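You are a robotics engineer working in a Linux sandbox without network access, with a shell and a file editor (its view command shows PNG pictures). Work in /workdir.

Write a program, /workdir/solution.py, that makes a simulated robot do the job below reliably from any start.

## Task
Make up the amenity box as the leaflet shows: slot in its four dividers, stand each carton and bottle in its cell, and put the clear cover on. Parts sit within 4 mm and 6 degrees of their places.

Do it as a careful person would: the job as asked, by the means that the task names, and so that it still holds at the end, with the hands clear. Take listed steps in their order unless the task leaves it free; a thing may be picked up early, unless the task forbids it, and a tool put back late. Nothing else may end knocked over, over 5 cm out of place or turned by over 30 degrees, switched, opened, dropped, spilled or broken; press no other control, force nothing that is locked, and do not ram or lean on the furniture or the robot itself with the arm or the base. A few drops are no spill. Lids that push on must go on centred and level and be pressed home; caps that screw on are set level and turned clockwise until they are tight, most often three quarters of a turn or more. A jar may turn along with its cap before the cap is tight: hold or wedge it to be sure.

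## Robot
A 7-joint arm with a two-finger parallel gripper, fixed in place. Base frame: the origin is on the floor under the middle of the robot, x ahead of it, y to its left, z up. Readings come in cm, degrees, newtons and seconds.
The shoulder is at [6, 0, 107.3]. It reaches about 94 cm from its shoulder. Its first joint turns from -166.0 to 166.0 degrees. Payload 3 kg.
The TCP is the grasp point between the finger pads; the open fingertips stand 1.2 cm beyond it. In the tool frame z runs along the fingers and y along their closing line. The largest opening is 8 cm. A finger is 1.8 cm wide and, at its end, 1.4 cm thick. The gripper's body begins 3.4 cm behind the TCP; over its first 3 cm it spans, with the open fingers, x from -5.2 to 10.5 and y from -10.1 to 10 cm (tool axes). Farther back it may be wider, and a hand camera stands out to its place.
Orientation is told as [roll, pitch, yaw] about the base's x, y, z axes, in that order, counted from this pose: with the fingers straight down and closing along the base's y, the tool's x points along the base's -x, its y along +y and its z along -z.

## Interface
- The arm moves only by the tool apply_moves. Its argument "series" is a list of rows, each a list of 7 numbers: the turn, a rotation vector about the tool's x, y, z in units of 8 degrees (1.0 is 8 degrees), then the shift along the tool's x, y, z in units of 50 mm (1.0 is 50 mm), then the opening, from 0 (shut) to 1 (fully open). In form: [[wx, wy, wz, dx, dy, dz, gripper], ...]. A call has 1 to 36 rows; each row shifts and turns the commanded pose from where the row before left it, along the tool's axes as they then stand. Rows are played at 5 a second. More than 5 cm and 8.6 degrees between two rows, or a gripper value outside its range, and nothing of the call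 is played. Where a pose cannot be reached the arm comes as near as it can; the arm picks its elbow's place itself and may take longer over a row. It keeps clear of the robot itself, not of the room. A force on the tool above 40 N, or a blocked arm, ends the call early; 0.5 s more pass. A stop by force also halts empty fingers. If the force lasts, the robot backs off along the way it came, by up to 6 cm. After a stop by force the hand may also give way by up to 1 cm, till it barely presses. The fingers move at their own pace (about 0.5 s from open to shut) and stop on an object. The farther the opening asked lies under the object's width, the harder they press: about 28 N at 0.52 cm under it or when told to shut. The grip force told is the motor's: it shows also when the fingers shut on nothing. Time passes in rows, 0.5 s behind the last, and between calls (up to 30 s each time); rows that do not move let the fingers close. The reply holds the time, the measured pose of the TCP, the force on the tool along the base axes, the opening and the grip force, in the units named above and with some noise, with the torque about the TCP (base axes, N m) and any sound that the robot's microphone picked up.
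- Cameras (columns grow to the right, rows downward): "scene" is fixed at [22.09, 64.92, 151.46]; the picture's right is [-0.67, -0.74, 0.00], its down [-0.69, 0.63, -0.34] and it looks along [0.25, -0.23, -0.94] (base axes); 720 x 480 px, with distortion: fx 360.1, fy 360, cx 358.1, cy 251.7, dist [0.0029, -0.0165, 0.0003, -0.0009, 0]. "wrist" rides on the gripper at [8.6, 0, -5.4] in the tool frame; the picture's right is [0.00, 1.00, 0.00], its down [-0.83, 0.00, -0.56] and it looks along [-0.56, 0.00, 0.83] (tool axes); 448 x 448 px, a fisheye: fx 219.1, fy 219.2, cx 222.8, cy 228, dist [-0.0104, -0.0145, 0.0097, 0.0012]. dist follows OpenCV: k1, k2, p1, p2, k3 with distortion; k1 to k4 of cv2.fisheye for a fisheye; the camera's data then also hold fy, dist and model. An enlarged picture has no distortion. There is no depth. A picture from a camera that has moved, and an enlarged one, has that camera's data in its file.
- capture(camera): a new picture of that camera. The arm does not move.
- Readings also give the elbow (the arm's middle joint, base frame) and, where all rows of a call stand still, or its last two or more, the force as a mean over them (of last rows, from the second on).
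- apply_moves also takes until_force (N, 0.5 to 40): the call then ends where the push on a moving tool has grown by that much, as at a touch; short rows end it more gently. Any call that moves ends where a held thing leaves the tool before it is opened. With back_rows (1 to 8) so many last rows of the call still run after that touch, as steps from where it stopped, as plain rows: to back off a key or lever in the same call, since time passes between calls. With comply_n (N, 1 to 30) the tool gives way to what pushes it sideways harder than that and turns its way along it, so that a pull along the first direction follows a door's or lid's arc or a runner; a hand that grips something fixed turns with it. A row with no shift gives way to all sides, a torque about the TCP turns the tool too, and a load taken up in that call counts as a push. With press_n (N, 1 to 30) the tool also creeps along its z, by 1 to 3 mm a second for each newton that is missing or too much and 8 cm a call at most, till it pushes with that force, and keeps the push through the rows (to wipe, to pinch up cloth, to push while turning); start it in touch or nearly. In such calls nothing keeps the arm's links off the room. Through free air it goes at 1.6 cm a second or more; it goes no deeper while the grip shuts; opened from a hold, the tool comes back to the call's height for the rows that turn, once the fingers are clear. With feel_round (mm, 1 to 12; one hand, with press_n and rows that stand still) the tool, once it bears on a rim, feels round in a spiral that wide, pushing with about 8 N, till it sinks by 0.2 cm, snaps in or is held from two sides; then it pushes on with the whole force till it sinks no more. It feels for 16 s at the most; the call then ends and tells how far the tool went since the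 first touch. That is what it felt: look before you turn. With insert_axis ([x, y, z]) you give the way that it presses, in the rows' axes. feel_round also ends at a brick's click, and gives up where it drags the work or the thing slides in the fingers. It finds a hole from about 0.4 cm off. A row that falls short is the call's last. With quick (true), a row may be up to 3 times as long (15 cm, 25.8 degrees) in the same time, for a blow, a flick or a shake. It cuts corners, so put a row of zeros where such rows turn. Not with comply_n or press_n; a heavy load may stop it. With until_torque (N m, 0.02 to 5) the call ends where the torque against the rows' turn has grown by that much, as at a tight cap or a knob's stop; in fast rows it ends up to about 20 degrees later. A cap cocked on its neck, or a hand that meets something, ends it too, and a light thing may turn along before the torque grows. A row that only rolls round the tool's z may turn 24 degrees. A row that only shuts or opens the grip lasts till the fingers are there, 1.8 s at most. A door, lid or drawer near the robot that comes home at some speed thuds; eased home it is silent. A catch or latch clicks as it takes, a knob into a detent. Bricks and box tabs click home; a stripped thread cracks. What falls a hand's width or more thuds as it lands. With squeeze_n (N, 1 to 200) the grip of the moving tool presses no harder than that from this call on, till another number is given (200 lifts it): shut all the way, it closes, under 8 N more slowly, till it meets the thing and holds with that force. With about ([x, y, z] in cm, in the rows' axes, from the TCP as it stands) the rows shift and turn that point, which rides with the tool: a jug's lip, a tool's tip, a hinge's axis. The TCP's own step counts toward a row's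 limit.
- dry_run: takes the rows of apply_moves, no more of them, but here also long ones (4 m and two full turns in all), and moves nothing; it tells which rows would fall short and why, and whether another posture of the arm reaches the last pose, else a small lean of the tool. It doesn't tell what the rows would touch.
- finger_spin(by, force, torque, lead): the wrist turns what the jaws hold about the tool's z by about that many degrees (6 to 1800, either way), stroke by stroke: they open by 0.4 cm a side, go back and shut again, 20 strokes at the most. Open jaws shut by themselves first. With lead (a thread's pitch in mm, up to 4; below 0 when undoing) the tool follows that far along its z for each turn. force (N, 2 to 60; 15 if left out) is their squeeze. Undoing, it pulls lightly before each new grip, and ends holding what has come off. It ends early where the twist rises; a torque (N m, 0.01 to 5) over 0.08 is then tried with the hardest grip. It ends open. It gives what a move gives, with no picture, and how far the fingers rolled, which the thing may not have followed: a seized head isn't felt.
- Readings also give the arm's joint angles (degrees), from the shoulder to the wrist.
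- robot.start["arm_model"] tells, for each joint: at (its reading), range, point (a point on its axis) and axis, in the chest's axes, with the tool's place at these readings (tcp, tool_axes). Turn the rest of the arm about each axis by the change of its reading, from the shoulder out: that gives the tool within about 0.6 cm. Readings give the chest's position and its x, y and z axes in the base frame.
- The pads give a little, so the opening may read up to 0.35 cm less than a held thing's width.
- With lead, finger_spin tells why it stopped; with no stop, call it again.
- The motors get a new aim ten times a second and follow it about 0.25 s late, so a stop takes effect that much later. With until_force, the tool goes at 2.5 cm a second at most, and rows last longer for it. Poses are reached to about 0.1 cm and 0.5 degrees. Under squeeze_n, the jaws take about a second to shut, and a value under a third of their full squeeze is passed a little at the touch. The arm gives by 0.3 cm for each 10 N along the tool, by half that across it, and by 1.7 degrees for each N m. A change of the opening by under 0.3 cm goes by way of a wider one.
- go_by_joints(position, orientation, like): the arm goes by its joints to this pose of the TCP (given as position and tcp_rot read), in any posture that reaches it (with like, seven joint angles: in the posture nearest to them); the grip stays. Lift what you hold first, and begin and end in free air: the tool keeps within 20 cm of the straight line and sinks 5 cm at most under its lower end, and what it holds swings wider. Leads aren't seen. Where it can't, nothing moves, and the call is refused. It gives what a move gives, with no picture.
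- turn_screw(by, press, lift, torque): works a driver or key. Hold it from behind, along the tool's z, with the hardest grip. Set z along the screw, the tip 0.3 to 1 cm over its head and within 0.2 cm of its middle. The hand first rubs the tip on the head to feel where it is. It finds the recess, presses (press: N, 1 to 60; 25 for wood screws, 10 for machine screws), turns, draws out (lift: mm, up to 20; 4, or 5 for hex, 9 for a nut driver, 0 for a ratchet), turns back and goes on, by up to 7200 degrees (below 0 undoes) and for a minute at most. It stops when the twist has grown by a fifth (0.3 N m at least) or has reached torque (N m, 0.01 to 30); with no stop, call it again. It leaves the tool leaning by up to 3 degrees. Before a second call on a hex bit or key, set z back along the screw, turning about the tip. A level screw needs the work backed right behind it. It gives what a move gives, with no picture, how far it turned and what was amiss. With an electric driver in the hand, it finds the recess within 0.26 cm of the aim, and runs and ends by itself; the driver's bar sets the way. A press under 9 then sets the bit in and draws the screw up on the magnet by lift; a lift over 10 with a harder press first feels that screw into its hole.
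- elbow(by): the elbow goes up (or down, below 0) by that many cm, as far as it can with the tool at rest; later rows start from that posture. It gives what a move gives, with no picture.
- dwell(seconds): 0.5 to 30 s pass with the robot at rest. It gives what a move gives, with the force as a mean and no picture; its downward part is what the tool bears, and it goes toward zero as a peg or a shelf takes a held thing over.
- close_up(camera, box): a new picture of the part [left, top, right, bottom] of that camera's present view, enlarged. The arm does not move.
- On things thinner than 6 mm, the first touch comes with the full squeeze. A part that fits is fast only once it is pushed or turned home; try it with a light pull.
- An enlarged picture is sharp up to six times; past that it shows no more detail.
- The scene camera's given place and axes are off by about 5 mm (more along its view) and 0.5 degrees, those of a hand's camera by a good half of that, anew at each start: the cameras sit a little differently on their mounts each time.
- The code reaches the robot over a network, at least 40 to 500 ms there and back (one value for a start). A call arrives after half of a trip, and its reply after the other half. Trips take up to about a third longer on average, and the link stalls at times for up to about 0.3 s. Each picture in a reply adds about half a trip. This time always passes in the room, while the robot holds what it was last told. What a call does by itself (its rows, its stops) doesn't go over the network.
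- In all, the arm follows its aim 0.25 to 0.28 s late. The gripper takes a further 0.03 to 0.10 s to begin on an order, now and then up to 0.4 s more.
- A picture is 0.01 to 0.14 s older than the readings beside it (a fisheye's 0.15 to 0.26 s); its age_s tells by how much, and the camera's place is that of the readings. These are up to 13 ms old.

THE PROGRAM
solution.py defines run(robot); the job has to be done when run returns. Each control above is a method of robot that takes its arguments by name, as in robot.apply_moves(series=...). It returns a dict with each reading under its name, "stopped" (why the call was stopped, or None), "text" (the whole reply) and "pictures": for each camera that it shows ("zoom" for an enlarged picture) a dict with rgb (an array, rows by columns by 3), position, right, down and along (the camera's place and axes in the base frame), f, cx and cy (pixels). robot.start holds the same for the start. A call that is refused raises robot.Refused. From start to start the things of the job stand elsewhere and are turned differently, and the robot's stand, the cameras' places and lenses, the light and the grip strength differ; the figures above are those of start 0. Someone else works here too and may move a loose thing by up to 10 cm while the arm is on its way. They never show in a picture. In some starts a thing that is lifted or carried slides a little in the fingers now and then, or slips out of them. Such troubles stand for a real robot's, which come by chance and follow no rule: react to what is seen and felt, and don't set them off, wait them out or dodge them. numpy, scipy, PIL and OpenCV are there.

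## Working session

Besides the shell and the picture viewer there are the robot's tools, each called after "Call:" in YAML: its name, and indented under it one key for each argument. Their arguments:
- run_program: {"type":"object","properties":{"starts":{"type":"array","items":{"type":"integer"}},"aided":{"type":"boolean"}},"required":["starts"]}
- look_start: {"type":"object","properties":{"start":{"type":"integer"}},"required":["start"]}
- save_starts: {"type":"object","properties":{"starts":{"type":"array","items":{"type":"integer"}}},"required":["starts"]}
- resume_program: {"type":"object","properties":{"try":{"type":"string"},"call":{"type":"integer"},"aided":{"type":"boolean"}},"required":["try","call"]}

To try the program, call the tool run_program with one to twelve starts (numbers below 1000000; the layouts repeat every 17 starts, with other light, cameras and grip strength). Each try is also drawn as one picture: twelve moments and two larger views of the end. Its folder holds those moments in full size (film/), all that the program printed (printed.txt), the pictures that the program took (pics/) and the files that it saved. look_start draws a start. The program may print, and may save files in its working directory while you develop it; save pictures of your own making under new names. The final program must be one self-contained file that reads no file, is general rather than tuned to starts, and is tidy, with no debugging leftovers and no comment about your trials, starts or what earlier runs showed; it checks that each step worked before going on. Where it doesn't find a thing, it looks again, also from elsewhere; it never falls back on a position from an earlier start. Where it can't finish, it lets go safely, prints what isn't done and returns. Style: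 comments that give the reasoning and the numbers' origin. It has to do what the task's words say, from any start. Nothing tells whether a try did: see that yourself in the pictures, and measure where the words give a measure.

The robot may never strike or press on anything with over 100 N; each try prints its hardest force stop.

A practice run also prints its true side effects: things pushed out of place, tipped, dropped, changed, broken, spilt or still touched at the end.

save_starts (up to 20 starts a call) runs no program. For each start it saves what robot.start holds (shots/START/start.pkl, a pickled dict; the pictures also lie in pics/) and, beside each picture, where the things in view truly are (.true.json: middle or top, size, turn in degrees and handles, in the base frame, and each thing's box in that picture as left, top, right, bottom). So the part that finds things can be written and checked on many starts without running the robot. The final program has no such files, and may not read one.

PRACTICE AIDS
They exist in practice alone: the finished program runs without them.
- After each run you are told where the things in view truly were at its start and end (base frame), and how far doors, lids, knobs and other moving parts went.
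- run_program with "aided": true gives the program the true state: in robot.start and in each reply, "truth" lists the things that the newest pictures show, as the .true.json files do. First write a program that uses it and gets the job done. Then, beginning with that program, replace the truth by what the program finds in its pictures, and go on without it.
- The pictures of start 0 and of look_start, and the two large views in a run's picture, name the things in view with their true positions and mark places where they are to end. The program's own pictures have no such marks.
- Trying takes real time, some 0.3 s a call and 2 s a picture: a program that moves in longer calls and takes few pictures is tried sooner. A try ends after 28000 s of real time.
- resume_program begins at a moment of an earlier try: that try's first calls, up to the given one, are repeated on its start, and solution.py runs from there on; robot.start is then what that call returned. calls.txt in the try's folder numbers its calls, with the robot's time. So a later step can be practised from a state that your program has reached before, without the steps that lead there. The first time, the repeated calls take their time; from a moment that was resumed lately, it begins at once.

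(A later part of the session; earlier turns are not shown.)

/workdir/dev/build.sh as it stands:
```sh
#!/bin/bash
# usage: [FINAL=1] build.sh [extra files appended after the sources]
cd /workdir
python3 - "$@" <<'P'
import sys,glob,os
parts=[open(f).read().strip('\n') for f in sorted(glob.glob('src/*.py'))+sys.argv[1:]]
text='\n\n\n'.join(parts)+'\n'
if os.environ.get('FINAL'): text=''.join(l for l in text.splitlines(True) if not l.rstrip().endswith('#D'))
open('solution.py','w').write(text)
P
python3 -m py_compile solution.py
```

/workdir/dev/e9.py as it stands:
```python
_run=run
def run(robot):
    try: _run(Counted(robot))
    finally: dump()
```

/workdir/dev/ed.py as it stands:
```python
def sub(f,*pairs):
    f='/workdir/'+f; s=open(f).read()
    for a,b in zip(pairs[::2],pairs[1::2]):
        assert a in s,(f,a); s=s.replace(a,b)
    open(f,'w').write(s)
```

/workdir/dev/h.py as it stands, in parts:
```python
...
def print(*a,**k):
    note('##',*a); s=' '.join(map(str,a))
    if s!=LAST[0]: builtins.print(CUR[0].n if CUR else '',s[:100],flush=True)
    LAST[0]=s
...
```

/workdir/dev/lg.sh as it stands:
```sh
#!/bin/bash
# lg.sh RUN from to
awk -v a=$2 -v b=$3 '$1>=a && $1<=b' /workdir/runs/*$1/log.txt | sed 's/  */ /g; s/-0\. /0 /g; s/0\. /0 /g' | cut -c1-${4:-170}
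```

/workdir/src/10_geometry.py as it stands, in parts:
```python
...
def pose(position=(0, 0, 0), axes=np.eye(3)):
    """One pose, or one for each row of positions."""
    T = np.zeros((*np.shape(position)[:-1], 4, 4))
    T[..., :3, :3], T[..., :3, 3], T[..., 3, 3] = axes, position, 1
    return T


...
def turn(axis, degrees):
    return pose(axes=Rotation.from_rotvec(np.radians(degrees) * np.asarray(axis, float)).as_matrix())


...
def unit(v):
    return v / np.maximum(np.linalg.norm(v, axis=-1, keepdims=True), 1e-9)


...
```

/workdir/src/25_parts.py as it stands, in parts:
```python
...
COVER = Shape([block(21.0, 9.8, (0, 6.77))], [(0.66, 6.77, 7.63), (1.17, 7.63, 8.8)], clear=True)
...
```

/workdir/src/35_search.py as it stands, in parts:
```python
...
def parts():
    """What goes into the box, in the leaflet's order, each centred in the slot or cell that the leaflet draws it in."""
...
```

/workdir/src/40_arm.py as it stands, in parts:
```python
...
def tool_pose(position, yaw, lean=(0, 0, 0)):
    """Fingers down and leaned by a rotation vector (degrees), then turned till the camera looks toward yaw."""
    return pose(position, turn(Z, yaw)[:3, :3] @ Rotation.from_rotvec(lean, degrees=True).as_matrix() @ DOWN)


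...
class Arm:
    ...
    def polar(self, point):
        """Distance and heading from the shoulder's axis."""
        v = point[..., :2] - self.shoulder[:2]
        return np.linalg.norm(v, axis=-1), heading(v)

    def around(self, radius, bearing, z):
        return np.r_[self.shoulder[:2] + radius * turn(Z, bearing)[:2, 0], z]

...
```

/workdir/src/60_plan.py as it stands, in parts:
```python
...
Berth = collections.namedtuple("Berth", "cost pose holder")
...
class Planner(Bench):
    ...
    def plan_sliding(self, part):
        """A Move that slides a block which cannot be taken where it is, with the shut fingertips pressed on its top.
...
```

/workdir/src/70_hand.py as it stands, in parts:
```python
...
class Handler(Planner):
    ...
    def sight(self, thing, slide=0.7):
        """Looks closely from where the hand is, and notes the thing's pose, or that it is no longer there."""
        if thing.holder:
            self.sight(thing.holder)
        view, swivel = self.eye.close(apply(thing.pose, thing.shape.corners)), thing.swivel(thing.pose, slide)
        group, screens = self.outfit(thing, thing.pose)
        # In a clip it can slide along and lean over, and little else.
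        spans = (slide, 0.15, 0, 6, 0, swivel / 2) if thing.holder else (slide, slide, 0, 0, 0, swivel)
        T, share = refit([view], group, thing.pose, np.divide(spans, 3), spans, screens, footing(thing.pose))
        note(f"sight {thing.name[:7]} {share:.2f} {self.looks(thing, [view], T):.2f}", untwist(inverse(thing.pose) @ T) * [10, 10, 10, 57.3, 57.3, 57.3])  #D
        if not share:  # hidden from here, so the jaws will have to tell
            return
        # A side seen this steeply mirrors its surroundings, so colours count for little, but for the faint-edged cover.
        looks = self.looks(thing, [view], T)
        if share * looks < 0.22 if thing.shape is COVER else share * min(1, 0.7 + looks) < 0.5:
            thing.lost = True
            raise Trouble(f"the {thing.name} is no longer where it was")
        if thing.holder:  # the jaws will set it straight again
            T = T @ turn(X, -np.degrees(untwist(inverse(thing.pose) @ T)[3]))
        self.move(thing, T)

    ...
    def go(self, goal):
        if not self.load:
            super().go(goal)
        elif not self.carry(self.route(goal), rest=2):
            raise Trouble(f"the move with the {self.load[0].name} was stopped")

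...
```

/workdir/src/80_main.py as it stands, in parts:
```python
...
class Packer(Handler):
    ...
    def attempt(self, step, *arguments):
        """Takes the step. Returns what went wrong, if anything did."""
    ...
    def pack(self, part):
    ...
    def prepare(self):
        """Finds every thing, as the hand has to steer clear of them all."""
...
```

```bash
cd /workdir/dev; cat > e20.py <<'E'
# push the cover outward with the robot itself, forget that, then pack it
def _work(self):
    if not self.prepare(): return
    p=self.parts[10]; a=p.pose; out=unit((a[:3,3]-self.arm.shoulder)*[1,1,0])
    for k in range(2):
        r=self.arm.polar(p.pose[:3,3])[0]; d=min(95.5-r,5)
        if d<1: break
        self.slides=lambda part:[Berth(0,pose(d*turn(Z,18)[:3,:3]@out)@p.pose,None)]
        if m:=self.plan_sliding(p): self.attempt(self.slide,p,m.grasp.tool,m.berth.pose)
    del self.slides
    print('pushed to',p.pose[:2,3],self.arm.polar(p.pose[:3,3])[0].round(1))
    p.pose=a
    self.go(tool_pose(self.arm.around(70,self.arm.polar(a[:3,3])[1],self.ground+20),self.arm.polar(a[:3,3])[1]))
    self.pack(p)
Packer.work=_work
E
./build.sh dev/h.py dev/e20.py dev/e9.py
```

```text
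(no output)
```

Call:
run_program:
  starts: [429,434,439,446]
  aided: true

```text
start 429: the program ran to its end; ended at 340 s after 110 calls; force stops 0; side effects: none; picture: runs/052_start429/film.png
truly, at the start (base frame, cm): amenity box middle [53.2, 56.6, 81.7], turned -44.0 degrees; plain long divider middle [34.8, 71.8, 82.2], turned 41.0 degrees; grooved long divider middle [37.2, 69.0, 82.2], turned 41.0 degrees; short divider middle [35.7, 63.2, 82.2], turned 41.0 degrees; short divider middle [43.2, 69.8, 82.2], turned 41.0 degrees; dental kit carton middle [63.3, 45.6, 82.0], turned 45.0 degrees; dental kit carton middle [63.9, 37.4, 82.0], turned 34.0 degrees; shower cap carton middle [74.1, 31.1, 82.3], turned -7.0 degrees; sewing kit carton middle [79.9, 41.2, 82.3], turned -133.0 degrees; lotion bottle middle [63.8, 26.1, 82.9], turned 97.0 degrees; lotion bottle middle [84.9, 38.9, 82.9], turned 157.0 degrees; clear cover middle [35.3, 85.7, 84.4], turned 42.0 degrees
truly, at the end (base frame, cm): amenity box middle [53.2, 56.6, 81.7], turned -44.0 degrees; plain long divider middle [34.8, 71.8, 82.2], turned 41.0 degrees; grooved long divider middle [37.2, 69.0, 82.2], turned 41.0 degrees; short divider middle [35.7, 63.2, 82.2], turned 41.0 degrees; short divider middle [43.2, 69.8, 82.2], turned 41.0 degrees; dental kit carton middle [63.3, 45.6, 82.0], turned 45.0 degrees; dental kit carton middle [63.9, 37.4, 82.0], turned 34.0 degrees; shower cap carton middle [74.1, 31.1, 82.3], turned -7.0 degrees; sewing kit carton middle [79.9, 41.2, 82.3], turned -133.0 degrees; lotion bottle middle [63.8, 26.1, 82.9], turned 97.0 degrees; lotion bottle middle [84.9, 38.9, 82.9], turned 157.0 degrees; clear cover middle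 [53.3, 56.6, 85.6], turned -44.0 degrees; divider rack middle [37.1, 69.2, 80.8], turned -49.0 degrees; leaflet middle [64.8, 72.3, 94.3], turned -45.0 degrees
truly, parts that move: top amenity cupboard drawer slides from 0 (shut) to 308 (open) mm: 0 at the start, 0 to 0 on the way, 0 at the end
41 pushed to [35.5 89.7] 94.4
45 Setback: the cover is no longer where it was
110 Not in place: plain long divider, grooved long divider, left short divider, right short divider, blu

start 434: the program ran to its end; ended at 226 s after 93 calls; force stops 0; side effects: none; picture: runs/052_start434/film.png
truly, at the start (base frame, cm): amenity box middle [39.4, 67.0, 81.7], turned -49.0 degrees; plain long divider middle [21.2, 80.6, 82.2], turned 45.0 degrees; grooved long divider middle [23.8, 78.0, 82.2], turned 45.0 degrees; short divider middle [22.6, 72.1, 82.2], turned 45.0 degrees; short divider middle [29.7, 79.2, 82.2], turned 45.0 degrees; dental kit carton middle [48.1, 52.4, 82.0], turned 45.0 degrees; dental kit carton middle [61.3, 30.8, 82.0], turned -34.0 degrees; shower cap carton middle [59.2, 53.3, 82.3], turned -159.0 degrees; sewing kit carton middle [37.6, 50.1, 82.3], turned -140.0 degrees; lotion bottle middle [65.0, 48.1, 82.9], turned 70.0 degrees; lotion bottle middle [48.4, 44.1, 82.9], turned -83.0 degrees; clear cover middle [12.9, 85.5, 84.4], turned 53.0 degrees
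truly, at the end (base frame, cm): amenity box middle [38.0, 65.6, 81.7], turned -49.0 degrees; plain long divider middle [21.2, 80.6, 82.2], turned 45.0 degrees; grooved long divider middle [23.8, 78.0, 82.2], turned 45.0 degrees; short divider middle [22.6, 72.1, 82.2], turned 45.0 degrees; short divider middle [29.7, 79.2, 82.2], turned 45.0 degrees; dental kit carton middle [48.1, 52.4, 82.0], turned 45.0 degrees; dental kit carton middle [61.3, 30.8, 82.0], turned -34.0 degrees; shower cap carton middle [59.2, 53.3, 82.3], turned -159.0 degrees; sewing kit carton middle [37.6, 50.1, 82.3], turned -140.0 degrees; lotion bottle middle [65.0, 48.1, 82.9], turned 70.0 degrees; lotion bottle middle [48.4, 44.1, 82.9], turned -83.0 degrees; clear cover middle [37.8, 65.7, 85.6], turned -49.0 degrees; divider rack middle [23.7, 78.1, 80.8], turned -45.0 degrees; leaflet middle [50.5, 80.2, 94.3], turned -44.0 degrees
truly, parts that move: top amenity cupboard drawer slides from 0 (shut) to 308 (open) mm: 0 at the start, 0 to 0 on the way, 0 at the end; left amenity cupboard door turns from 0 (shut) to 108 (open) degrees: 0 at the start, 0 to 0 on the way, 0 at the end
41 pushed to [12.3 87.9] 88.1
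54 Setback: the cover is no longer where it was
93 Not in place: plain long divider, grooved long divider, left short divider, right short divider, blu

start 439: the program ran to its end; ended at 202 s after 83 calls; force stops 0; side effects: none; picture: runs/052_start439/film.png
truly, at the start (base frame, cm): amenity box middle [42.3, 55.8, 81.7], turned 58.0 degrees; plain long divider middle [27.5, 71.3, 82.2], turned 32.0 degrees; grooved long divider middle [29.5, 68.2, 82.2], turned 32.0 degrees; short divider middle [27.0, 62.7, 82.2], turned 32.0 degrees; short divider middle [35.5, 68.0, 82.2], turned 32.0 degrees; dental kit carton middle [53.2, 49.8, 82.0], turned 40.0 degrees; dental kit carton middle [58.2, 46.6, 82.0], turned 46.0 degrees; shower cap carton middle [69.6, 24.8, 82.3], turned -102.0 degrees; sewing kit carton middle [64.5, 40.6, 82.3], turned -142.0 degrees; lotion bottle middle [58.9, 31.9, 82.9], turned -79.0 degrees; lotion bottle middle [72.9, 43.5, 82.9], turned -174.0 degrees; clear cover middle [19.4, 84.6, 84.4], turned 46.0 degrees; divider rack middle [29.4, 68.3, 80.8], turned -58.0 degrees
truly, at the end (base frame, cm): amenity box middle [42.3, 55.7, 81.7], turned 58.0 degrees; plain long divider middle [27.5, 71.3, 82.2], turned 32.0 degrees; grooved long divider middle [29.5, 68.2, 82.2], turned 32.0 degrees; short divider middle [27.0, 62.7, 82.2], turned 32.0 degrees; short divider middle [35.5, 68.0, 82.2], turned 32.0 degrees; dental kit carton middle [53.2, 49.8, 82.0], turned 40.0 degrees; dental kit carton middle [58.2, 46.6, 82.0], turned 46.0 degrees; shower cap carton middle [69.6, 24.8, 82.3], turned -102.0 degrees; sewing kit carton middle [64.5, 40.6, 82.3], turned -142.0 degrees; lotion bottle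 middle [58.9, 31.9, 82.9], turned -79.0 degrees; lotion bottle middle [72.9, 43.5, 82.9], turned -174.0 degrees; clear cover middle [42.4, 55.6, 85.6], turned 58.0 degrees; divider rack middle [29.4, 68.3, 80.8], turned -58.0 degrees; leaflet middle [53.0, 76.0, 94.3], turned -45.0 degrees
truly, parts that move: top amenity cupboard drawer slides from 0 (shut) to 308 (open) mm: 0 at the start, 0 to 0 on the way, 0 at the end
41 pushed to [19.  87.4] 88.4
44 Setback: the cover is no longer where it was
83 Not in place: plain long divider, grooved long divider, left short divider, right short divider, blu

start 446: the program ran to its end; ended at 253 s after 98 calls; force stops 0; side effects: none; picture: runs/052_start446/film.png
truly, at the start (base frame, cm): amenity box middle [53.2, 56.6, 81.7], turned -44.0 degrees; plain long divider middle [34.8, 71.8, 82.2], turned 41.0 degrees; grooved long divider middle [37.2, 69.0, 82.2], turned 41.0 degrees; short divider middle [35.7, 63.2, 82.2], turned 41.0 degrees; short divider middle [43.2, 69.8, 82.2], turned 41.0 degrees; dental kit carton middle [63.3, 45.6, 82.0], turned 45.0 degrees; dental kit carton middle [63.9, 37.4, 82.0], turned 34.0 degrees; shower cap carton middle [74.1, 31.1, 82.3], turned -7.0 degrees; sewing kit carton middle [79.9, 41.2, 82.3], turned -133.0 degrees; lotion bottle middle [63.8, 26.1, 82.9], turned 97.0 degrees; lotion bottle middle [84.9, 38.9, 82.9], turned 157.0 degrees; clear cover middle [35.3, 85.7, 84.4], turned 42.0 degrees
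truly, at the end (base frame, cm): amenity box middle [53.2, 56.6, 81.7], turned -44.0 degrees; plain long divider middle [34.8, 71.8, 82.2], turned 41.0 degrees; grooved long divider middle [37.2, 69.0, 82.2], turned 41.0 degrees; short divider middle [35.7, 63.2, 82.2], turned 41.0 degrees; short divider middle [43.2, 69.8, 82.2], turned 41.0 degrees; dental kit carton middle [63.3, 45.6, 82.0], turned 45.0 degrees; dental kit carton middle [63.9, 37.4, 82.0], turned 34.0 degrees; shower cap carton middle [74.1, 31.1, 82.3], turned -7.0 degrees; sewing kit carton middle [79.9, 41.2, 82.3], turned -133.0 degrees; lotion bottle middle [63.8, 26.1, 82.9], turned 97.0 degrees; lotion bottle middle [84.9, 38.9, 82.9], turned 157.0 degrees; clear cover middle [53.1, 56.6, 85.6], turned -44.0 degrees; divider rack middle [37.1, 69.2, 80.8], turned -49.0 degrees; leaflet middle [64.8, 72.3, 94.3], turned -45.0 degrees
truly, parts that move: top amenity cupboard drawer slides from 0 (shut) to 308 (open) mm: 0 at the start, 0 to 0 on the way, 0 at the end
41 pushed to [35.5 88.2] 93.0
45 Setback: the cover is no longer where it was
98 Not in place: plain long divider, grooved long divider, left short divider, right short divider, blu
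```

```bash
cd /workdir; dev/lg.sh 052_start429 29 110; echo; dev/lg.sh 052_start446 29 72; grep -h "touch\|slid " runs/052_start43*/log.txt
```

```text
 29 spot leaflet 0.69 (array([59.9, 67.4, 80 ]), array([0 , -0.3, 1. ]))
 29 [state survey at call 29]
 31 sight cover 0.67 0.37 [-0.1 0 0 0 0 -0.1]
 33 touch [0 -0.1 -0.7] [-0.7 0.8 0.1]
 34 slid [ -1.7 -22.3 1.9] [-1.1 -0.5 3.5]
 37 sight cover 0.60 0.37 [ -5.2 -10 0 0 0 -1.2]
 39 touch [-0.1 0.3 -0.7] [ 0.5 -0.5 -0.8]
 40 slid [-0.3 -0.4 1.9] [ 0.6 -1.4 3. ]
 41 ## pushed to [35.5 89.7] 94.4
 42 MOVE cover [0 0 8.7] w2.3/4.1 [ 0 45.] [0 45.] box [0 0 1.]
 45 sight cover 0.24 0.19 [ 1.1 0.1 0 0 0 0.2]
 45 ## Setback: the cover is no longer where it was
 55 locate cover 0.59
 55 sup [226.]
 55 -> [35.8 89.4 4.4] [ 0 0 10.]
 55 MOVE cover [7.1 3.9 8.3] w0.0/1.8 [ 0 -30.] [ 0 -30.] None [0 0 1.]
 57 sight cover 0.65 0.36 [ 1. 0.4 0 0 0 -0.1]
 59 touch [-0.3 0.3 -0.5] [-0.1 -0.2 0.6]
 60 slid [-0.1 -1.2 0.9] [1.6 0.1 4.4]
 69 locate cover 0.53
 69 sup [119.]
 69 -> [32.9 85. 4.6] [0 -0.1 10 ]
 69 MOVE cover [0 0 8.7] w2.3/4.1 [ -0.2 -36.3] [ 0 -37.] box [0 0 1.]
 71 sight cover 0.49 0.41 [-2. -2.6 0 0 0 0.7]
 71 ## Setback: the cover is no longer where it was
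 81 locate cover 0.58
 81 sup [229.]
 81 -> [32.9 85. 4.4] [ 0 0 10.]
 81 MOVE cover [0 0 8.7] w2.3/4.1 [ 0 -37.] [ 0 -37.] box [ 0 0 1.]
 83 sight cover 0.62 0.48 [-0.1 0.5 0 0 0 0 ]
 87 closed 2.35 of 2.34
 91 load 0.50 0.70 [ 0.3 -1. 0 -0.5 0.7 0.4] [ 0.9 -0.9 2.4 0.6 0 0.3]
 92 box 0.61 [-0.4 -0.6 0 ]
 95 load 0.69 0.69 [-0.2 -0.3 0.2 -0.1 0.2 0.1]
 96 box 0.57 [ 0 -0.1 -0.2]
 99 load 0.62 0.68 [ 1.6 0.5 -1.2 0 0.1 0 ] [ 1.2 0.4 -0.9 -0.3 0.3 -0.3]
 99 slide 0.00 high -0.06 -0.02 [ 0.3 0.5 -2.7]
 100 end [-0.3 0.1 -0.4] [-0.3 0.4 -3.3]
 101 pressed [-0.1 -0.2 -0.5] [ 1. 0.6 -0.9]
 105 box 0.69 [0.3 0.4 0.1]
 108 box 0.69 [ 0.1 0 0 ]
 109 look_in 0.71 0.81 [0 -1.4 -0.6 0 -0.2 -0.1] [1.5 1.3 0.9]
 109 == cover True 334.2
 110 ## Not in place: plain long divider, grooved long divider, left short divider, right short divider, blue dental kit, green dental kit, shower cap, sewing kit, left b

 29 spot leaflet 0.68 (array([59.9, 67.6, 80 ]), array([0 , -0.3, 1. ]))
 29 [state survey at call 29]
 31 sight cover 0.70 0.38 [ 0.9 1.3 0 0 0 -0.1]
 33 touch [ 0.9 -0.1 -0.2] [-0.1 0.2 0.2]
 34 slid [ -0.3 -40.7 2. ] [-0.9 -2.4 3.7]
 37 sight cover 0.69 0.37 [ 1.4 0.7 0 0 0 -0.2]
 39 touch [ 0.8 0 -0.5] [-1. 0.1 -0.6]
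 40 slid [ -1. -22.7 2. ] [ 0 -0.4 3.6]
 41 ## pushed to [35.5 88.2] 93.0
 42 MOVE cover [0 0 8.7] w2.3/4.1 [0 45.] [0 45.] box [0 0 1.]
 45 sight cover 0.37 0.34 [-5.4 6.5 0 0 0 -0.8]
 45 ## Setback: the cover is no longer where it was
 55 locate cover 0.62
 55 sup [266.]
 55 -> [35.5 87.3 4.4] [ 0 0 10.]
 55 MOVE cover [5.9 3.9 8.3] w0.0/1.8 [ 0 -30.] [ 0 -30.] None [0 0 1.]
 57 sight cover 0.75 0.39 [ 1. 0.9 0 0 0 0.1]
 59 touch [ 0.2 -0.9 -0.4] [-0.4 -0.7 0.3]
 60 slid [ 0 -0.6 1.9] [ 0.1 -0.8 6.2]
 69 locate cover 0.57
 69 sup [167.]
 69 -> [31.6 83.2 4.4] [0 0 10.]
 69 MOVE cover [0 0 8.7] w2.3/4.1 [ 0 -30.] [ 0 -30.] box [0 0 1.]
 71 sight cover 0.62 0.63 [-0.3 1.9 0 0 0 0.2]
    33 touch [-0.3  0.3  1. ] [ 0.  -0.1 -0.7]
    34 slid [  8.9 -39.4   2.2] [ 0.1 -0.8  3.2]
    39 touch [ 0.1 -0.8  0.9] [-0.6 -0.3  1. ]
    40 slid [  6.9 -28.    1.8] [-0.2 -1.5  6.7]
    33 touch [-0.5 -1.   0.9] [-0.6 -0.1  0.4]
    34 slid [  3.9 -25.7   1.9] [0.3 1.2 3.3]
    39 touch [ 1.5 -0.3  0.7] [-1.1  0.   0.1]
    40 slid [  4. -38.   2.] [-0.2 -1.   3.5]
```

```bash
cd /workdir; for f in runs/0[345]*/log.txt; do grep -A1 "sight cover" $f | awk -v f=$f '/sight cover/{if(s)print s,"ok",f; s=sprintf("%.3f %s %s",$4*$5,$4,$5); next} /no longer/{print s,"LOST",f; s=""; next} {if(s)print s,"ok",f; s=""}'; done | sort -n | head -32 | sed 's/runs.//; s/.log.txt//'; echo; grep -h -A2 "locate cover" runs/0[345]*/log.txt | grep -e "->" 
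```

```text
0.032 0.23 0.14 LOST 050_start408
0.046 0.21 0.22 LOST 051_start422
0.046 0.23 0.20 LOST 032_start116
0.046 0.24 0.19 LOST 052_start429
0.051 0.23 0.22 LOST 051_start422
0.065 0.24 0.27 LOST 050_start404
0.065 0.25 0.26 LOST 052_start439
0.086 0.41 0.21 LOST 032_start113
0.126 0.37 0.34 LOST 052_start446
0.160 0.32 0.50 LOST 052_start434
0.201 0.49 0.41 LOST 052_start429
0.222 0.60 0.37 ok 052_start429
0.234 0.65 0.36 ok 052_start429
0.248 0.67 0.37 ok 052_start429
0.248 0.73 0.34 ok 051_start412
0.255 0.69 0.37 ok 052_start446
0.266 0.70 0.38 ok 052_start446
0.292 0.75 0.39 ok 052_start446
0.298 0.62 0.48 ok 052_start429
0.311 0.51 0.61 ok 052_start439
0.343 0.66 0.52 ok 044_start300
0.347 0.63 0.55 ok 032_start112
0.362 0.71 0.51 ok 052_start434
0.367 0.72 0.51 ok 052_start434
0.369 0.67 0.55 ok 052_start439
0.370 0.66 0.56 ok 052_start439
0.391 0.62 0.63 ok 052_start446
0.405 0.54 0.75 ok 051_start412
0.407 0.59 0.69 ok 051_start422
0.409 0.67 0.61 ok 043_start158
0.413 0.70 0.59 ok 050_start400
0.416 0.64 0.65 ok 050_start405

    80    -> [79.  19.5  4.5] [ 0.  -0.1 10. ]
    327    -> [31.1 77.2  4.4] [-0. -0. 10.]
    180    -> [78.2 22.8  4.4] [-0.1  0.  10. ]
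    480    -> [72.3 28.2  4.4] [ 0.  -0.1 10. ]
    498    -> [68.1 32.8  4.4] [ 0.   0.1 10. ]
    299    -> [85.1 13.4  4.5] [-0.   0.2 10. ]
    611    -> [  3.7 -79.2   4.5] [-0.1 -0.1 10. ]
    374    -> [29.2 74.4  4.5] [ 0.  0. 10.]
    422    -> [71.9 33.   4.5] [ 0.1 -0.1 10. ]
    404    -> [ 29.6 -65.9   4.5] [-0.1  0.1 10. ]
    484    -> [76.1 24.4  4.5] [-0.  -0.1 10. ]
    425    -> [67.2 26.6  4.5] [-0.  0. 10.]
    338    -> [16.1 65.2  4.5] [ 0.1 -0.  10. ]
    355    -> [31.1 80.3  4.4] [-0. -0. 10.]
    44    -> [30.6 82.1  4.6] [ 0.1  0.2 10. ]
    74    -> [26.1 78.3  4.6] [-0.1 -0.1 10. ]
    95    -> [26.2 78.7  4.4] [ 0.   0.1 10. ]
    57    -> [13.1 80.7  4.5] [ 0.   0.1 10. ]
    55    -> [35.8 89.4  4.4] [ 0.  0. 10.]
    69    -> [32.9 85.   4.6] [-0.  -0.1 10. ]
    81    -> [32.9 85.   4.4] [ 0.  0. 10.]
    64    -> [12.6 87.1  4.4] [ 0.  0. 10.]
    54    -> [19.2 86.9  4.5] [ 0.1 -0.1 10. ]
    55    -> [35.5 87.3  4.4] [ 0.  0. 10.]
    69    -> [31.6 83.2  4.4] [-0.  0. 10.]
```

```bash
cd /workdir/dev; cat > /tmp/p.py <<'E'
from ed import sub
sub('src/70_hand.py',
'''        # A side seen this steeply mirrors its surroundings, so colours count for little, but for the faint-edged cover.
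        looks = self.looks(thing, [view], T)
        if share * looks < 0.22 if thing.shape is COVER else share * min(1, 0.7 + looks) < 0.5:
''','''        # A side seen this steeply mirrors its surroundings, so colours count for little. The cover's edges are faint.
        if share * min(1, 0.7 + self.looks(thing, [view], T)) < (0.44 if thing.shape is COVER else 0.5):
''')
E
PYTHONPATH=. python3 /tmp/p.py; ./build.sh dev/h.py dev/e9.py; df -h /workdir | tail -1
```

```text
/dev/vda        252G  7.7G   74G  10% /
```

Call:
run_program:
  starts: [410,411,413,414,415,416,426,463,418,419]
  aided: true

```text
start 410: the program ran to its end; ended at 631 s after 368 calls; force stops 0; side effects: none; picture: runs/053_start410/film.png
truly, at the start (base frame, cm): amenity box middle [58.3, 54.7, 81.7], turned -46.0 degrees; plain long divider middle [40.5, 68.1, 82.2], turned 44.0 degrees; grooved long divider middle [43.0, 65.5, 82.2], turned 44.0 degrees; short divider middle [41.7, 59.6, 82.2], turned 44.0 degrees; short divider middle [48.9, 66.6, 82.2], turned 44.0 degrees; dental kit carton middle [53.1, 39.5, 82.0], turned 129.0 degrees; dental kit carton middle [60.7, 39.3, 82.0], turned -45.0 degrees; shower cap carton middle [75.0, 24.1, 82.3], turned 138.0 degrees; sewing kit carton middle [82.3, 17.4, 82.3], turned -148.0 degrees; lotion bottle middle [67.1, 26.7, 82.9], turned -114.0 degrees; lotion bottle middle [66.9, 40.7, 82.9], turned -114.0 degrees; clear cover middle [30.2, 75.4, 84.4], turned 46.0 degrees
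truly, at the end (base frame, cm): amenity box middle [56.5, 52.8, 81.7], turned -41.0 degrees; plain long divider middle [57.7, 54.1, 82.8], turned 139.0 degrees; grooved long divider middle [56.0, 52.2, 82.8], turned -41.0 degrees; short divider middle [52.2, 53.3, 82.8], turned 49.0 degrees; short divider middle [57.2, 48.9, 82.8], turned 49.0 degrees; dental kit carton middle [58.5, 55.1, 83.2], turned 139.0 degrees; dental kit carton middle [56.9, 53.2, 83.2], turned -41.0 degrees; shower cap carton middle [49.9, 55.3, 83.5], turned 139.0 degrees; sewing kit carton middle [54.7, 51.0, 83.5], turned -41.0 degrees; lotion bottle middle [61.1, 45.5, 84.1], turned -94.0 degrees; lotion bottle middle [58.5, 47.6, 84.1], turned -79.0 degrees; clear cover middle [56.5, 52.7, 85.6], turned -41.0 degrees; divider rack middle [42.9, 65.6, 80.8], turned -46.0 degrees; leaflet middle [67.0, 69.1, 94.3], turned -45.0 degrees
truly, parts that move: top amenity cupboard drawer slides from 0 (shut) to 308 (open) mm: 0 at the start, 0 to 0 on the way, 0 at the end; left amenity cupboard door turns from 0 (shut) to 108 (open) degrees: 0 at the start, 0 to 0 on the way, 0 at the end
368 The box is made up.

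start 411: the program ran to its end; ended at 593 s after 346 calls; force stops 0; side effects: none; picture: runs/053_start411/film.png
truly, at the start (base frame, cm): amenity box middle [43.4, 56.6, 81.7], turned 166.0 degrees; plain long divider middle [28.3, 73.5, 82.2], turned 45.0 degrees; grooved long divider middle [30.9, 71.0, 82.2], turned 45.0 degrees; short divider middle [29.7, 65.1, 82.2], turned 45.0 degrees; short divider middle [36.8, 72.1, 82.2], turned 45.0 degrees; dental kit carton middle [56.8, 43.1, 82.0], turned 36.0 degrees; dental kit carton middle [59.5, 26.3, 82.0], turned 137.0 degrees; shower cap carton middle [73.5, 22.5, 82.3], turned 66.0 degrees; sewing kit carton middle [74.6, 46.1, 82.3], turned -59.0 degrees; lotion bottle middle [80.4, 27.8, 82.9], turned -36.0 degrees; lotion bottle middle [61.8, 31.0, 82.9], turned -106.0 degrees; clear cover middle [21.5, 79.4, 84.4], turned 43.0 degrees
truly, at the end (base frame, cm): amenity box middle [43.3, 56.5, 81.7], turned 166.0 degrees; plain long divider middle [42.9, 54.8, 82.8], turned 166.0 degrees; grooved long divider middle [43.5, 57.3, 82.8], turned 166.0 degrees; short divider middle [47.5, 57.9, 82.8], turned 75.0 degrees; short divider middle [41.0, 59.7, 82.8], turned 75.0 degrees; dental kit carton middle [42.5, 53.6, 83.2], turned 166.0 degrees; dental kit carton middle [43.2, 55.9, 83.2], turned 166.0 degrees; shower cap carton middle [50.5, 57.3, 83.5], turned 166.0 degrees; sewing kit carton middle [44.3, 58.8, 83.5], turned -15.0 degrees; lotion bottle middle [36.0, 60.9, 84.1], turned 24.0 degrees; lotion bottle middle [39.4, 60.2, 84.1], turned -46.0 degrees; clear cover middle [43.3, 56.5, 85.6], turned -15.0 degrees; divider rack middle [30.8, 71.0, 80.8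], turned -45.0 degrees; leaflet middle [57.0, 73.6, 94.3], turned -44.0 degrees
truly, parts that move: top amenity cupboard drawer slides from 0 (shut) to 308 (open) mm: 0 at the start, 0 to 0 on the way, 0 at the end; left amenity cupboard door turns from 0 (shut) to 108 (open) degrees: 0 at the start, 0 to 0 on the way, 0 at the end
346 The box is made up.

start 413: the program ran to its end; ended at 770 s after 433 calls; force stops 0; side effects: none; picture: runs/053_start413/film.png
truly, at the start (base frame, cm): amenity box middle [44.3, 54.4, 81.7], turned -45.0 degrees; plain long divider middle [23.5, 67.9, 82.2], turned 51.0 degrees; grooved long divider middle [26.3, 65.6, 82.2], turned 51.0 degrees; short divider middle [25.7, 59.6, 82.2], turned 51.0 degrees; short divider middle [32.1, 67.4, 82.2], turned 51.0 degrees; dental kit carton middle [43.4, 36.6, 82.0], turned -20.0 degrees; dental kit carton middle [62.3, 24.6, 82.0], turned 140.0 degrees; shower cap carton middle [33.0, 45.9, 82.3], turned -178.0 degrees; sewing kit carton middle [61.3, 16.9, 82.3], turned -20.0 degrees; lotion bottle middle [60.0, 46.9, 82.9], turned 58.0 degrees; lotion bottle middle [73.3, 25.5, 82.9], turned -90.0 degrees; clear cover middle [20.4, 78.4, 84.4], turned 43.0 degrees
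truly, at the end (base frame, cm): amenity box middle [42.5, 52.7, 81.7], turned -44.0 degrees; plain long divider middle [43.7, 53.9, 82.8], turned 136.0 degrees; grooved long divider middle [41.9, 52.1, 82.8], turned -44.0 degrees; short divider middle [38.2, 53.5, 82.8], turned 46.0 degrees; short divider middle [43.0, 48.9, 82.8], turned 45.0 degrees; dental kit carton middle [44.7, 54.9, 83.2], turned -44.0 degrees; dental kit carton middle [42.9, 53.1, 83.2], turned 136.0 degrees; shower cap carton middle [36.1, 55.6, 83.5], turned 135.0 degrees; sewing kit carton middle [40.6, 51.1, 83.5], turned 136.0 degrees; lotion bottle middle [44.2, 47.5, 84.1], turned 89.0 degrees; lotion bottle middle [46.7, 45.2, 84.1], turned -60.0 degrees; clear cover middle [42.5, 52.7, 85.6], turned -44.0 degrees; divider rack middle [26.1, 65.8, 80.8], turned -39.0 degrees; leaflet middle [54.9, 67.5, 94.3], turned -43.0 degrees
truly, parts that move: top amenity cupboard drawer slides from 0 (shut) to 308 (open) mm: 0 at the start, 0 to 0 on the way, 0 at the end; left amenity cupboard door turns from 0 (shut) to 108 (open) degrees: 0 at the start, 0 to 0 on the way, 0 at the end; middle amenity cupboard drawer slides from 0 (shut) to 308 (open) mm: 0 at the start, 0 to 0 on the way, 0 at the end
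49 Setback: the plain long divider slipped out of the fingers
248 Setback: the shower cap slipped out of the fingers
296 Setback: the sewing kit slipped out of the fingers
433 The box is made up.

start 414: the program ran to its end; ended at 987 s after 490 calls; force stops 0; side effects: lotion on the floor; picture: runs/053_start414/film.png
truly, at the start (base frame, cm): amenity box middle [51.9, 54.9, 81.7], turned -124.0 degrees; plain long divider middle [37.9, 69.9, 82.2], turned 43.0 degrees; grooved long divider middle [40.4, 67.2, 82.2], turned 43.0 degrees; short divider middle [39.0, 61.3, 82.2], turned 43.0 degrees; short divider middle [46.3, 68.2, 82.2], turned 43.0 degrees; dental kit carton middle [60.4, 40.7, 82.0], turned -99.0 degrees; dental kit carton middle [78.4, 44.5, 82.0], turned -45.0 degrees; shower cap carton middle [75.4, 33.5, 82.3], turned -167.0 degrees; sewing kit carton middle [78.4, 26.5, 82.3], turned -115.0 degrees; lotion bottle middle [65.6, 27.3, 82.9], turned -157.0 degrees; lotion bottle middle [68.6, 35.9, 82.9], turned -32.0 degrees; clear cover middle [25.8, 78.7, 84.4], turned 39.0 degrees; divider rack middle [40.3, 67.3, 80.8], turned -47.0 degrees
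truly, at the end (base frame, cm): amenity box middle [52.0, 54.8, 81.7], turned -124.0 degrees; plain long divider middle [53.5, 53.8, 82.8], turned 56.0 degrees; grooved long divider middle [51.3, 55.2, 82.8], turned -124.0 degrees; short divider middle [52.1, 59.1, 82.8], turned 145.0 degrees; short divider middle [48.3, 53.5, 82.8], turned 145.0 degrees; dental kit carton middle [54.5, 53.1, 83.2], turned -124.0 degrees; dental kit carton middle [52.4, 54.4, 83.2], turned -124.0 degrees; shower cap carton middle [53.8, 61.7, 83.5], turned -125.0 degrees; sewing kit carton middle [50.1, 56.3, 83.5], turned -124.0 degrees; lotion bottle middle [42.4, 11.6, 1.3], turned -67.0 degrees; lotion bottle middle [47.3, 52.1, 84.1], turned -21.0 degrees; clear cover middle [25.8, 78.7, 84.4], turned 39.0 degrees
truly, parts that move: top amenity cupboard drawer slides from 0 (shut) to 308 (open) mm: 0 at the start, 0 to 0 on the way, 0 at the end; left amenity cupboard door turns from 0 (shut) to 108 (open) degrees: 0 at the start, 0 to 0 on the way, 0 at the end; middle amenity cupboard drawer slides from 0 (shut) to 308 (open) mm: 0 at the start, 0 to 0 on the way, 0 at the end
324 Setback: the right bottle slipped out of the fingers
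352 Setback: the right bottle is nowhere to be seen
364 Setback: the right bottle is no longer where it was
392 Setback: the right bottle is nowhere to be seen
432 Setback: the right bottle is no longer where it was
460 Setback: the right bottle is nowhere to be seen
490 Not in place: right bottle, cover.

start 415: the program ran to its end; ended at 679 s after 366 calls; force stops 0; side effects: none; picture: runs/053_start415/film.png
truly, at the start (base frame, cm): amenity box middle [37.2, 57.3, 81.7], turned -42.0 degrees; plain long divider middle [21.2, 73.5, 82.2], turned 45.0 degrees; grooved long divider middle [23.8, 71.0, 82.2], turned 45.0 degrees; short divider middle [22.6, 65.1, 82.2], turned 45.0 degrees; short divider middle [29.7, 72.1, 82.2], turned 45.0 degrees; dental kit carton middle [45.0, 42.6, 82.0], turned 42.0 degrees; dental kit carton middle [74.9, 33.2, 82.0], turned -107.0 degrees; shower cap carton middle [50.6, 26.6, 82.3], turned 147.0 degrees; sewing kit carton middle [58.0, 28.6, 82.3], turned 59.0 degrees; lotion bottle middle [61.2, 23.0, 82.9], turned 63.0 degrees; lotion bottle middle [68.7, 46.2, 82.9], turned 121.0 degrees; clear cover middle [13.3, 79.3, 84.4], turned 44.0 degrees; leaflet middle [50.7, 71.5, 94.3], turned -47.0 degrees
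truly, at the end (base frame, cm): amenity box middle [37.2, 57.3, 81.7], turned -42.0 degrees; plain long divider middle [38.4, 58.6, 82.8], turned -42.0 degrees; grooved long divider middle [36.7, 56.7, 82.8], turned -42.0 degrees; short divider middle [32.8, 57.9, 82.8], turned 48.0 degrees; short divider middle [37.9, 53.4, 82.8], turned 48.0 degrees; dental kit carton middle [39.3, 59.5, 83.2], turned 139.0 degrees; dental kit carton middle [37.6, 57.7, 83.2], turned -41.0 degrees; shower cap carton middle [30.6, 59.9, 83.5], turned 138.0 degrees; sewing kit carton middle [35.4, 55.6, 83.5], turned 138.0 degrees; lotion bottle middle [41.7, 50.1, 84.1], turned -24.0 degrees; lotion bottle middle [39.3, 52.1, 84.1], turned 154.0 degrees; clear cover middle [37.2, 57.2, 85.6], turned -41.0 degrees; leaflet middle [50.7, 71.5, 94.3], turned -47.0 degrees; divider rack middle [23.6, 71.1, 80.8], turned -45.0 degrees
truly, parts that move: top amenity cupboard drawer slides from 0 (shut) to 308 (open) mm: 0 at the start, 0 to 0 on the way, 0 at the end; left amenity cupboard door turns from 0 (shut) to 108 (open) degrees: 0 at the start, 0 to 0 on the way, 0 at the end; middle amenity cupboard drawer slides from 0 (shut) to 308 (open) mm: 0 at the start, 0 to 0 on the way, 0 at the end
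299 Setback: the right bottle slipped out of the fingers
366 The box is made up.

start 416: the program ran to its end; ended at 694 s after 377 calls; force stops 0; side effects: none; picture: runs/053_start416/film.png
truly, at the start (base frame, cm): amenity box middle [48.3, 55.4, 81.7], turned -48.0 degrees; plain long divider middle [31.8, 70.0, 82.2], turned 45.0 degrees; grooved long divider middle [34.4, 67.4, 82.2], turned 45.0 degrees; short divider middle [33.2, 61.5, 82.2], turned 45.0 degrees; short divider middle [40.3, 68.6, 82.2], turned 45.0 degrees; dental kit carton middle [38.9, 47.6, 82.0], turned 134.0 degrees; dental kit carton middle [67.0, 42.7, 82.0], turned 63.0 degrees; shower cap carton middle [59.9, 26.7, 82.3], turned 153.0 degrees; sewing kit carton middle [81.5, 37.8, 82.3], turned -54.0 degrees; lotion bottle middle [72.8, 25.7, 82.9], turned -42.0 degrees; lotion bottle middle [53.3, 34.5, 82.9], turned -104.0 degrees; clear cover middle [22.7, 73.7, 84.4], turned 46.0 degrees
truly, at the end (base frame, cm): amenity box middle [47.5, 54.6, 81.7], turned -48.0 degrees; plain long divider middle [48.8, 55.8, 82.8], turned -48.0 degrees; grooved long divider middle [46.9, 54.0, 82.8], turned -48.0 degrees; short divider middle [43.3, 55.6, 82.8], turned 41.0 degrees; short divider middle [47.8, 50.7, 82.8], turned 41.0 degrees; dental kit carton middle [49.8, 56.5, 83.2], turned 132.0 degrees; dental kit carton middle [47.9, 55.0, 83.2], turned 132.0 degrees; shower cap carton middle [41.3, 57.9, 83.5], turned 131.0 degrees; sewing kit carton middle [45.6, 53.1, 83.5], turned -48.0 degrees; lotion bottle middle [50.9, 46.8, 84.1], turned -15.0 degrees; lotion bottle middle [48.9, 49.3, 84.1], turned -77.0 degrees; clear cover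 middle [47.5, 54.6, 85.6], turned -48.0 degrees; divider rack middle [34.4, 67.4, 80.8], turned -45.0 degrees; leaflet middle [56.0, 73.4, 94.3], turned -45.0 degrees
truly, parts that move: top amenity cupboard drawer slides from 0 (shut) to 308 (open) mm: 0 at the start, 0 to 0 on the way, 0 at the end; left amenity cupboard door turns from 0 (shut) to 108 (open) degrees: 0 at the start, 0 to 0 on the way, 0 at the end
377 The box is made up.

start 426: the program ran to its end; ended at 829 s after 437 calls; force stops 0; side effects: none; picture: runs/053_start426/film.png
truly, at the start (base frame, cm): amenity box middle [50.1, 48.4, 81.7], turned -32.0 degrees; plain long divider middle [34.3, 65.2, 82.2], turned 47.0 degrees; grooved long divider middle [37.0, 62.8, 82.2], turned 47.0 degrees; short divider middle [36.1, 56.8, 82.2], turned 47.0 degrees; short divider middle [42.8, 64.2, 82.2], turned 47.0 degrees; dental kit carton middle [89.4, 36.5, 82.0], turned -43.0 degrees; dental kit carton middle [66.2, 32.5, 82.0], turned 50.0 degrees; shower cap carton middle [87.9, 28.5, 82.3], turned -171.0 degrees; sewing kit carton middle [73.9, 30.9, 82.3], turned 27.0 degrees; lotion bottle middle [76.2, 21.8, 82.9], turned -40.0 degrees; lotion bottle middle [74.8, 13.7, 82.9], turned -19.0 degrees; clear cover middle [25.8, 70.9, 84.4], turned 42.0 degrees
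truly, at the end (base frame, cm): amenity box middle [50.1, 48.4, 81.7], turned -32.0 degrees; plain long divider middle [51.0, 49.9, 82.8], turned -32.0 degrees; grooved long divider middle [49.7, 47.7, 82.8], turned -32.0 degrees; short divider middle [45.7, 48.2, 82.8], turned 58.0 degrees; short divider middle [51.4, 44.7, 82.8], turned 57.0 degrees; dental kit carton middle [51.6, 51.0, 83.2], turned -32.0 degrees; dental kit carton middle [50.4, 48.8, 83.2], turned 148.0 degrees; shower cap carton middle [43.2, 49.8, 83.5], turned -33.0 degrees; sewing kit carton middle [48.6, 46.4, 83.5], turned 148.0 degrees; lotion bottle middle [55.5, 42.0, 84.1], turned 3.0 degrees; lotion bottle middle [52.8, 43.6, 84.1], turned 39.0 degrees; clear cover middle [50.1, 48.5, 85.6], turned -32.0 degrees; divider rack middle [36.7, 63.0, 80.8], turned -42.0 degrees; leaflet middle [66.0, 64.2, 94.3], turned -46.0 degrees
truly, parts that move: top amenity cupboard drawer slides from 0 (shut) to 308 (open) mm: 0 at the start, 0 to 0 on the way, 0 at the end; left amenity cupboard door turns from 0 (shut) to 108 (open) degrees: 0 at the start, 0 to 0 on the way, 0 at the end; middle amenity cupboard drawer slides from 0 (shut) to 308 (open) mm: 0 at the start, 0 to 0 on the way, 0 at the end
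437 The box is made up.

start 463: the program ran to its end; ended at 738 s after 380 calls; force stops 0; side effects: none; picture: runs/053_start463/film.png
truly, at the start (base frame, cm): amenity box middle [53.2, 56.5, 81.7], turned -44.0 degrees; plain long divider middle [34.8, 71.8, 82.2], turned 41.0 degrees; grooved long divider middle [37.2, 69.0, 82.2], turned 41.0 degrees; short divider middle [35.7, 63.2, 82.2], turned 41.0 degrees; short divider middle [43.2, 69.8, 82.2], turned 41.0 degrees; dental kit carton middle [63.3, 45.6, 82.0], turned 45.0 degrees; dental kit carton middle [63.9, 37.4, 82.0], turned 34.0 degrees; shower cap carton middle [74.1, 31.1, 82.3], turned -7.0 degrees; sewing kit carton middle [79.9, 41.2, 82.3], turned -133.0 degrees; lotion bottle middle [63.8, 26.1, 82.9], turned 97.0 degrees; lotion bottle middle [85.0, 38.8, 82.9], turned 157.0 degrees; clear cover middle [35.4, 85.7, 84.4], turned 42.0 degrees
truly, at the end (base frame, cm): amenity box middle [53.2, 56.5, 81.7], turned -44.0 degrees; plain long divider middle [54.4, 57.8, 82.8], turned 136.0 degrees; grooved long divider middle [52.7, 55.9, 82.8], turned -44.0 degrees; short divider middle [48.9, 57.2, 82.8], turned 46.0 degrees; short divider middle [53.8, 52.6, 82.8], turned 45.0 degrees; dental kit carton middle [55.2, 58.6, 83.2], turned 136.0 degrees; dental kit carton middle [53.6, 57.0, 83.2], turned 136.0 degrees; shower cap carton middle [46.8, 59.4, 83.5], turned 137.0 degrees; sewing kit carton middle [51.4, 54.9, 83.5], turned -45.0 degrees; lotion bottle middle [57.5, 49.0, 84.1], turned 113.0 degrees; lotion bottle middle [55.0, 51.4, 84.1], turned -142.0 degrees; clear cover middle [53.2, 56.7, 85.6], turned -44.0 degrees; divider rack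 middle [37.1, 69.1, 80.8], turned -49.0 degrees; leaflet middle [64.8, 72.3, 94.3], turned -45.0 degrees
truly, parts that move: top amenity cupboard drawer slides from 0 (shut) to 308 (open) mm: 0 at the start, 0 to 0 on the way, 0 at the end; left amenity cupboard door turns from 0 (shut) to 108 (open) degrees: 0 at the start, 0 to 0 on the way, 0 at the end; middle amenity cupboard drawer slides from 0 (shut) to 308 (open) mm: 0 at the start, 0 to 0 on the way, 0 at the end
326 Setback: the cover slipped out of the fingers
380 The box is made up.

start 418: the program ran to its end; ended at 582 s after 345 calls; force stops 0; side effects: none; picture: runs/053_start418/film.png
truly, at the start (base frame, cm): amenity box middle [57.3, 53.5, 81.7], turned -33.0 degrees; plain long divider middle [39.7, 69.8, 82.2], turned 43.0 degrees; grooved long divider middle [42.2, 67.2, 82.2], turned 43.0 degrees; short divider middle [40.8, 61.3, 82.2], turned 43.0 degrees; short divider middle [48.1, 68.1, 82.2], turned 43.0 degrees; dental kit carton middle [66.8, 42.1, 82.0], turned 45.0 degrees; dental kit carton middle [70.7, 38.1, 82.0], turned 49.0 degrees; shower cap carton middle [45.3, 46.2, 82.3], turned -57.0 degrees; sewing kit carton middle [73.5, 24.4, 82.3], turned 23.0 degrees; lotion bottle middle [80.3, 21.9, 82.9], turned 45.0 degrees; lotion bottle middle [76.8, 34.9, 82.9], turned -22.0 degrees; clear cover middle [29.5, 75.2, 84.4], turned -149.0 degrees
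truly, at the end (base frame, cm): amenity box middle [57.3, 53.5, 81.7], turned -33.0 degrees; plain long divider middle [58.3, 55.0, 82.8], turned -33.0 degrees; grooved long divider middle [56.9, 52.8, 82.8], turned -33.0 degrees; short divider middle [52.9, 53.4, 82.8], turned 57.0 degrees; short divider middle [58.5, 49.7, 82.8], turned 57.0 degrees; dental kit carton middle [58.8, 56.0, 83.2], turned 147.0 degrees; dental kit carton middle [57.5, 53.9, 83.2], turned 147.0 degrees; shower cap carton middle [50.4, 55.1, 83.5], turned -33.0 degrees; sewing kit carton middle [55.7, 51.6, 83.5], turned 147.0 degrees; lotion bottle middle [62.9, 47.0, 84.1], turned 88.0 degrees; lotion bottle middle [60.1, 48.6, 84.1], turned 21.0 degrees; clear cover middle [57.2, 53.5, 85.6], turned 147.0 degrees; divider rack middle [42.1, 67.3, 80.8], turned -47.0 degrees; leaflet middle [72.8, 64.6, 94.3], turned -46.0 degrees
truly, parts that move: top amenity cupboard drawer slides from 0 (shut) to 308 (open) mm: 0 at the start, 0 to 0 on the way, 0 at the end; left amenity cupboard door turns from 0 (shut) to 108 (open) degrees: 0 at the start, 0 to 0 on the way, 0 at the end; middle amenity cupboard drawer slides from 0 (shut) to 308 (open) mm: 0 at the start, 0 to 0 on the way, 0 at the end
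345 The box is made up.

start 419: the program ran to its end; ended at 687 s after 396 calls; force stops 0; side effects: none; picture: runs/053_start419/film.png
truly, at the start (base frame, cm): amenity box middle [48.6, 50.4, 81.7], turned -152.0 degrees; plain long divider middle [34.9, 65.4, 82.2], turned 50.0 degrees; grooved long divider middle [37.7, 63.1, 82.2], turned 50.0 degrees; short divider middle [37.0, 57.1, 82.2], turned 50.0 degrees; short divider middle [43.4, 64.8, 82.2], turned 50.0 degrees; dental kit carton middle [79.4, 41.9, 82.0], turned -135.0 degrees; dental kit carton middle [63.0, 34.0, 82.0], turned 61.0 degrees; shower cap carton middle [68.5, 26.4, 82.3], turned 68.0 degrees; sewing kit carton middle [86.8, 21.7, 82.3], turned -50.0 degrees; lotion bottle middle [56.5, 40.0, 82.9], turned 118.0 degrees; lotion bottle middle [80.5, 17.8, 82.9], turned -108.0 degrees; clear cover middle [26.5, 72.3, 84.4], turned 49.0 degrees; divider rack middle [37.6, 63.2, 80.8], turned -40.0 degrees
truly, at the end (base frame, cm): amenity box middle [48.7, 50.4, 81.7], turned -152.0 degrees; plain long divider middle [49.5, 48.8, 82.8], turned 28.0 degrees; grooved long divider middle [48.2, 51.1, 82.8], turned -152.0 degrees; short divider middle [50.7, 54.2, 82.8], turned 118.0 degrees; short divider middle [44.8, 51.0, 82.8], turned 117.0 degrees; dental kit carton middle [50.1, 47.9, 83.2], turned -152.0 degrees; dental kit carton middle [48.9, 49.9, 83.2], turned 28.0 degrees; shower cap carton middle [53.2, 55.7, 83.5], turned 28.0 degrees; sewing kit carton middle [47.7, 52.6, 83.5], turned -152.0 degrees; lotion bottle middle [40.3, 48.7, 84.1], turned 101.0 degrees; lotion bottle middle [43.3, 50.1, 84.1], turned -109.0 degrees; clear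 cover middle [48.6, 50.5, 85.6], turned 28.0 degrees; divider rack middle [37.5, 63.2, 80.8], turned -40.0 degrees; leaflet middle [65.3, 63.9, 94.3], turned -45.0 degrees
truly, parts that move: top amenity cupboard drawer slides from 0 (shut) to 308 (open) mm: 0 at the start, 0 to 0 on the way, 0 at the end; left amenity cupboard door turns from 0 (shut) to 108 (open) degrees: 0 at the start, 0 to 0 on the way, 0 at the end; middle amenity cupboard drawer slides from 0 (shut) to 308 (open) mm: 0 at the start, 0 to 0 on the way, 0 at the end
226 Setback: the shower cap slipped out of the fingers
274 Setback: the sewing kit slipped out of the fingers
396 The box is made up.
```

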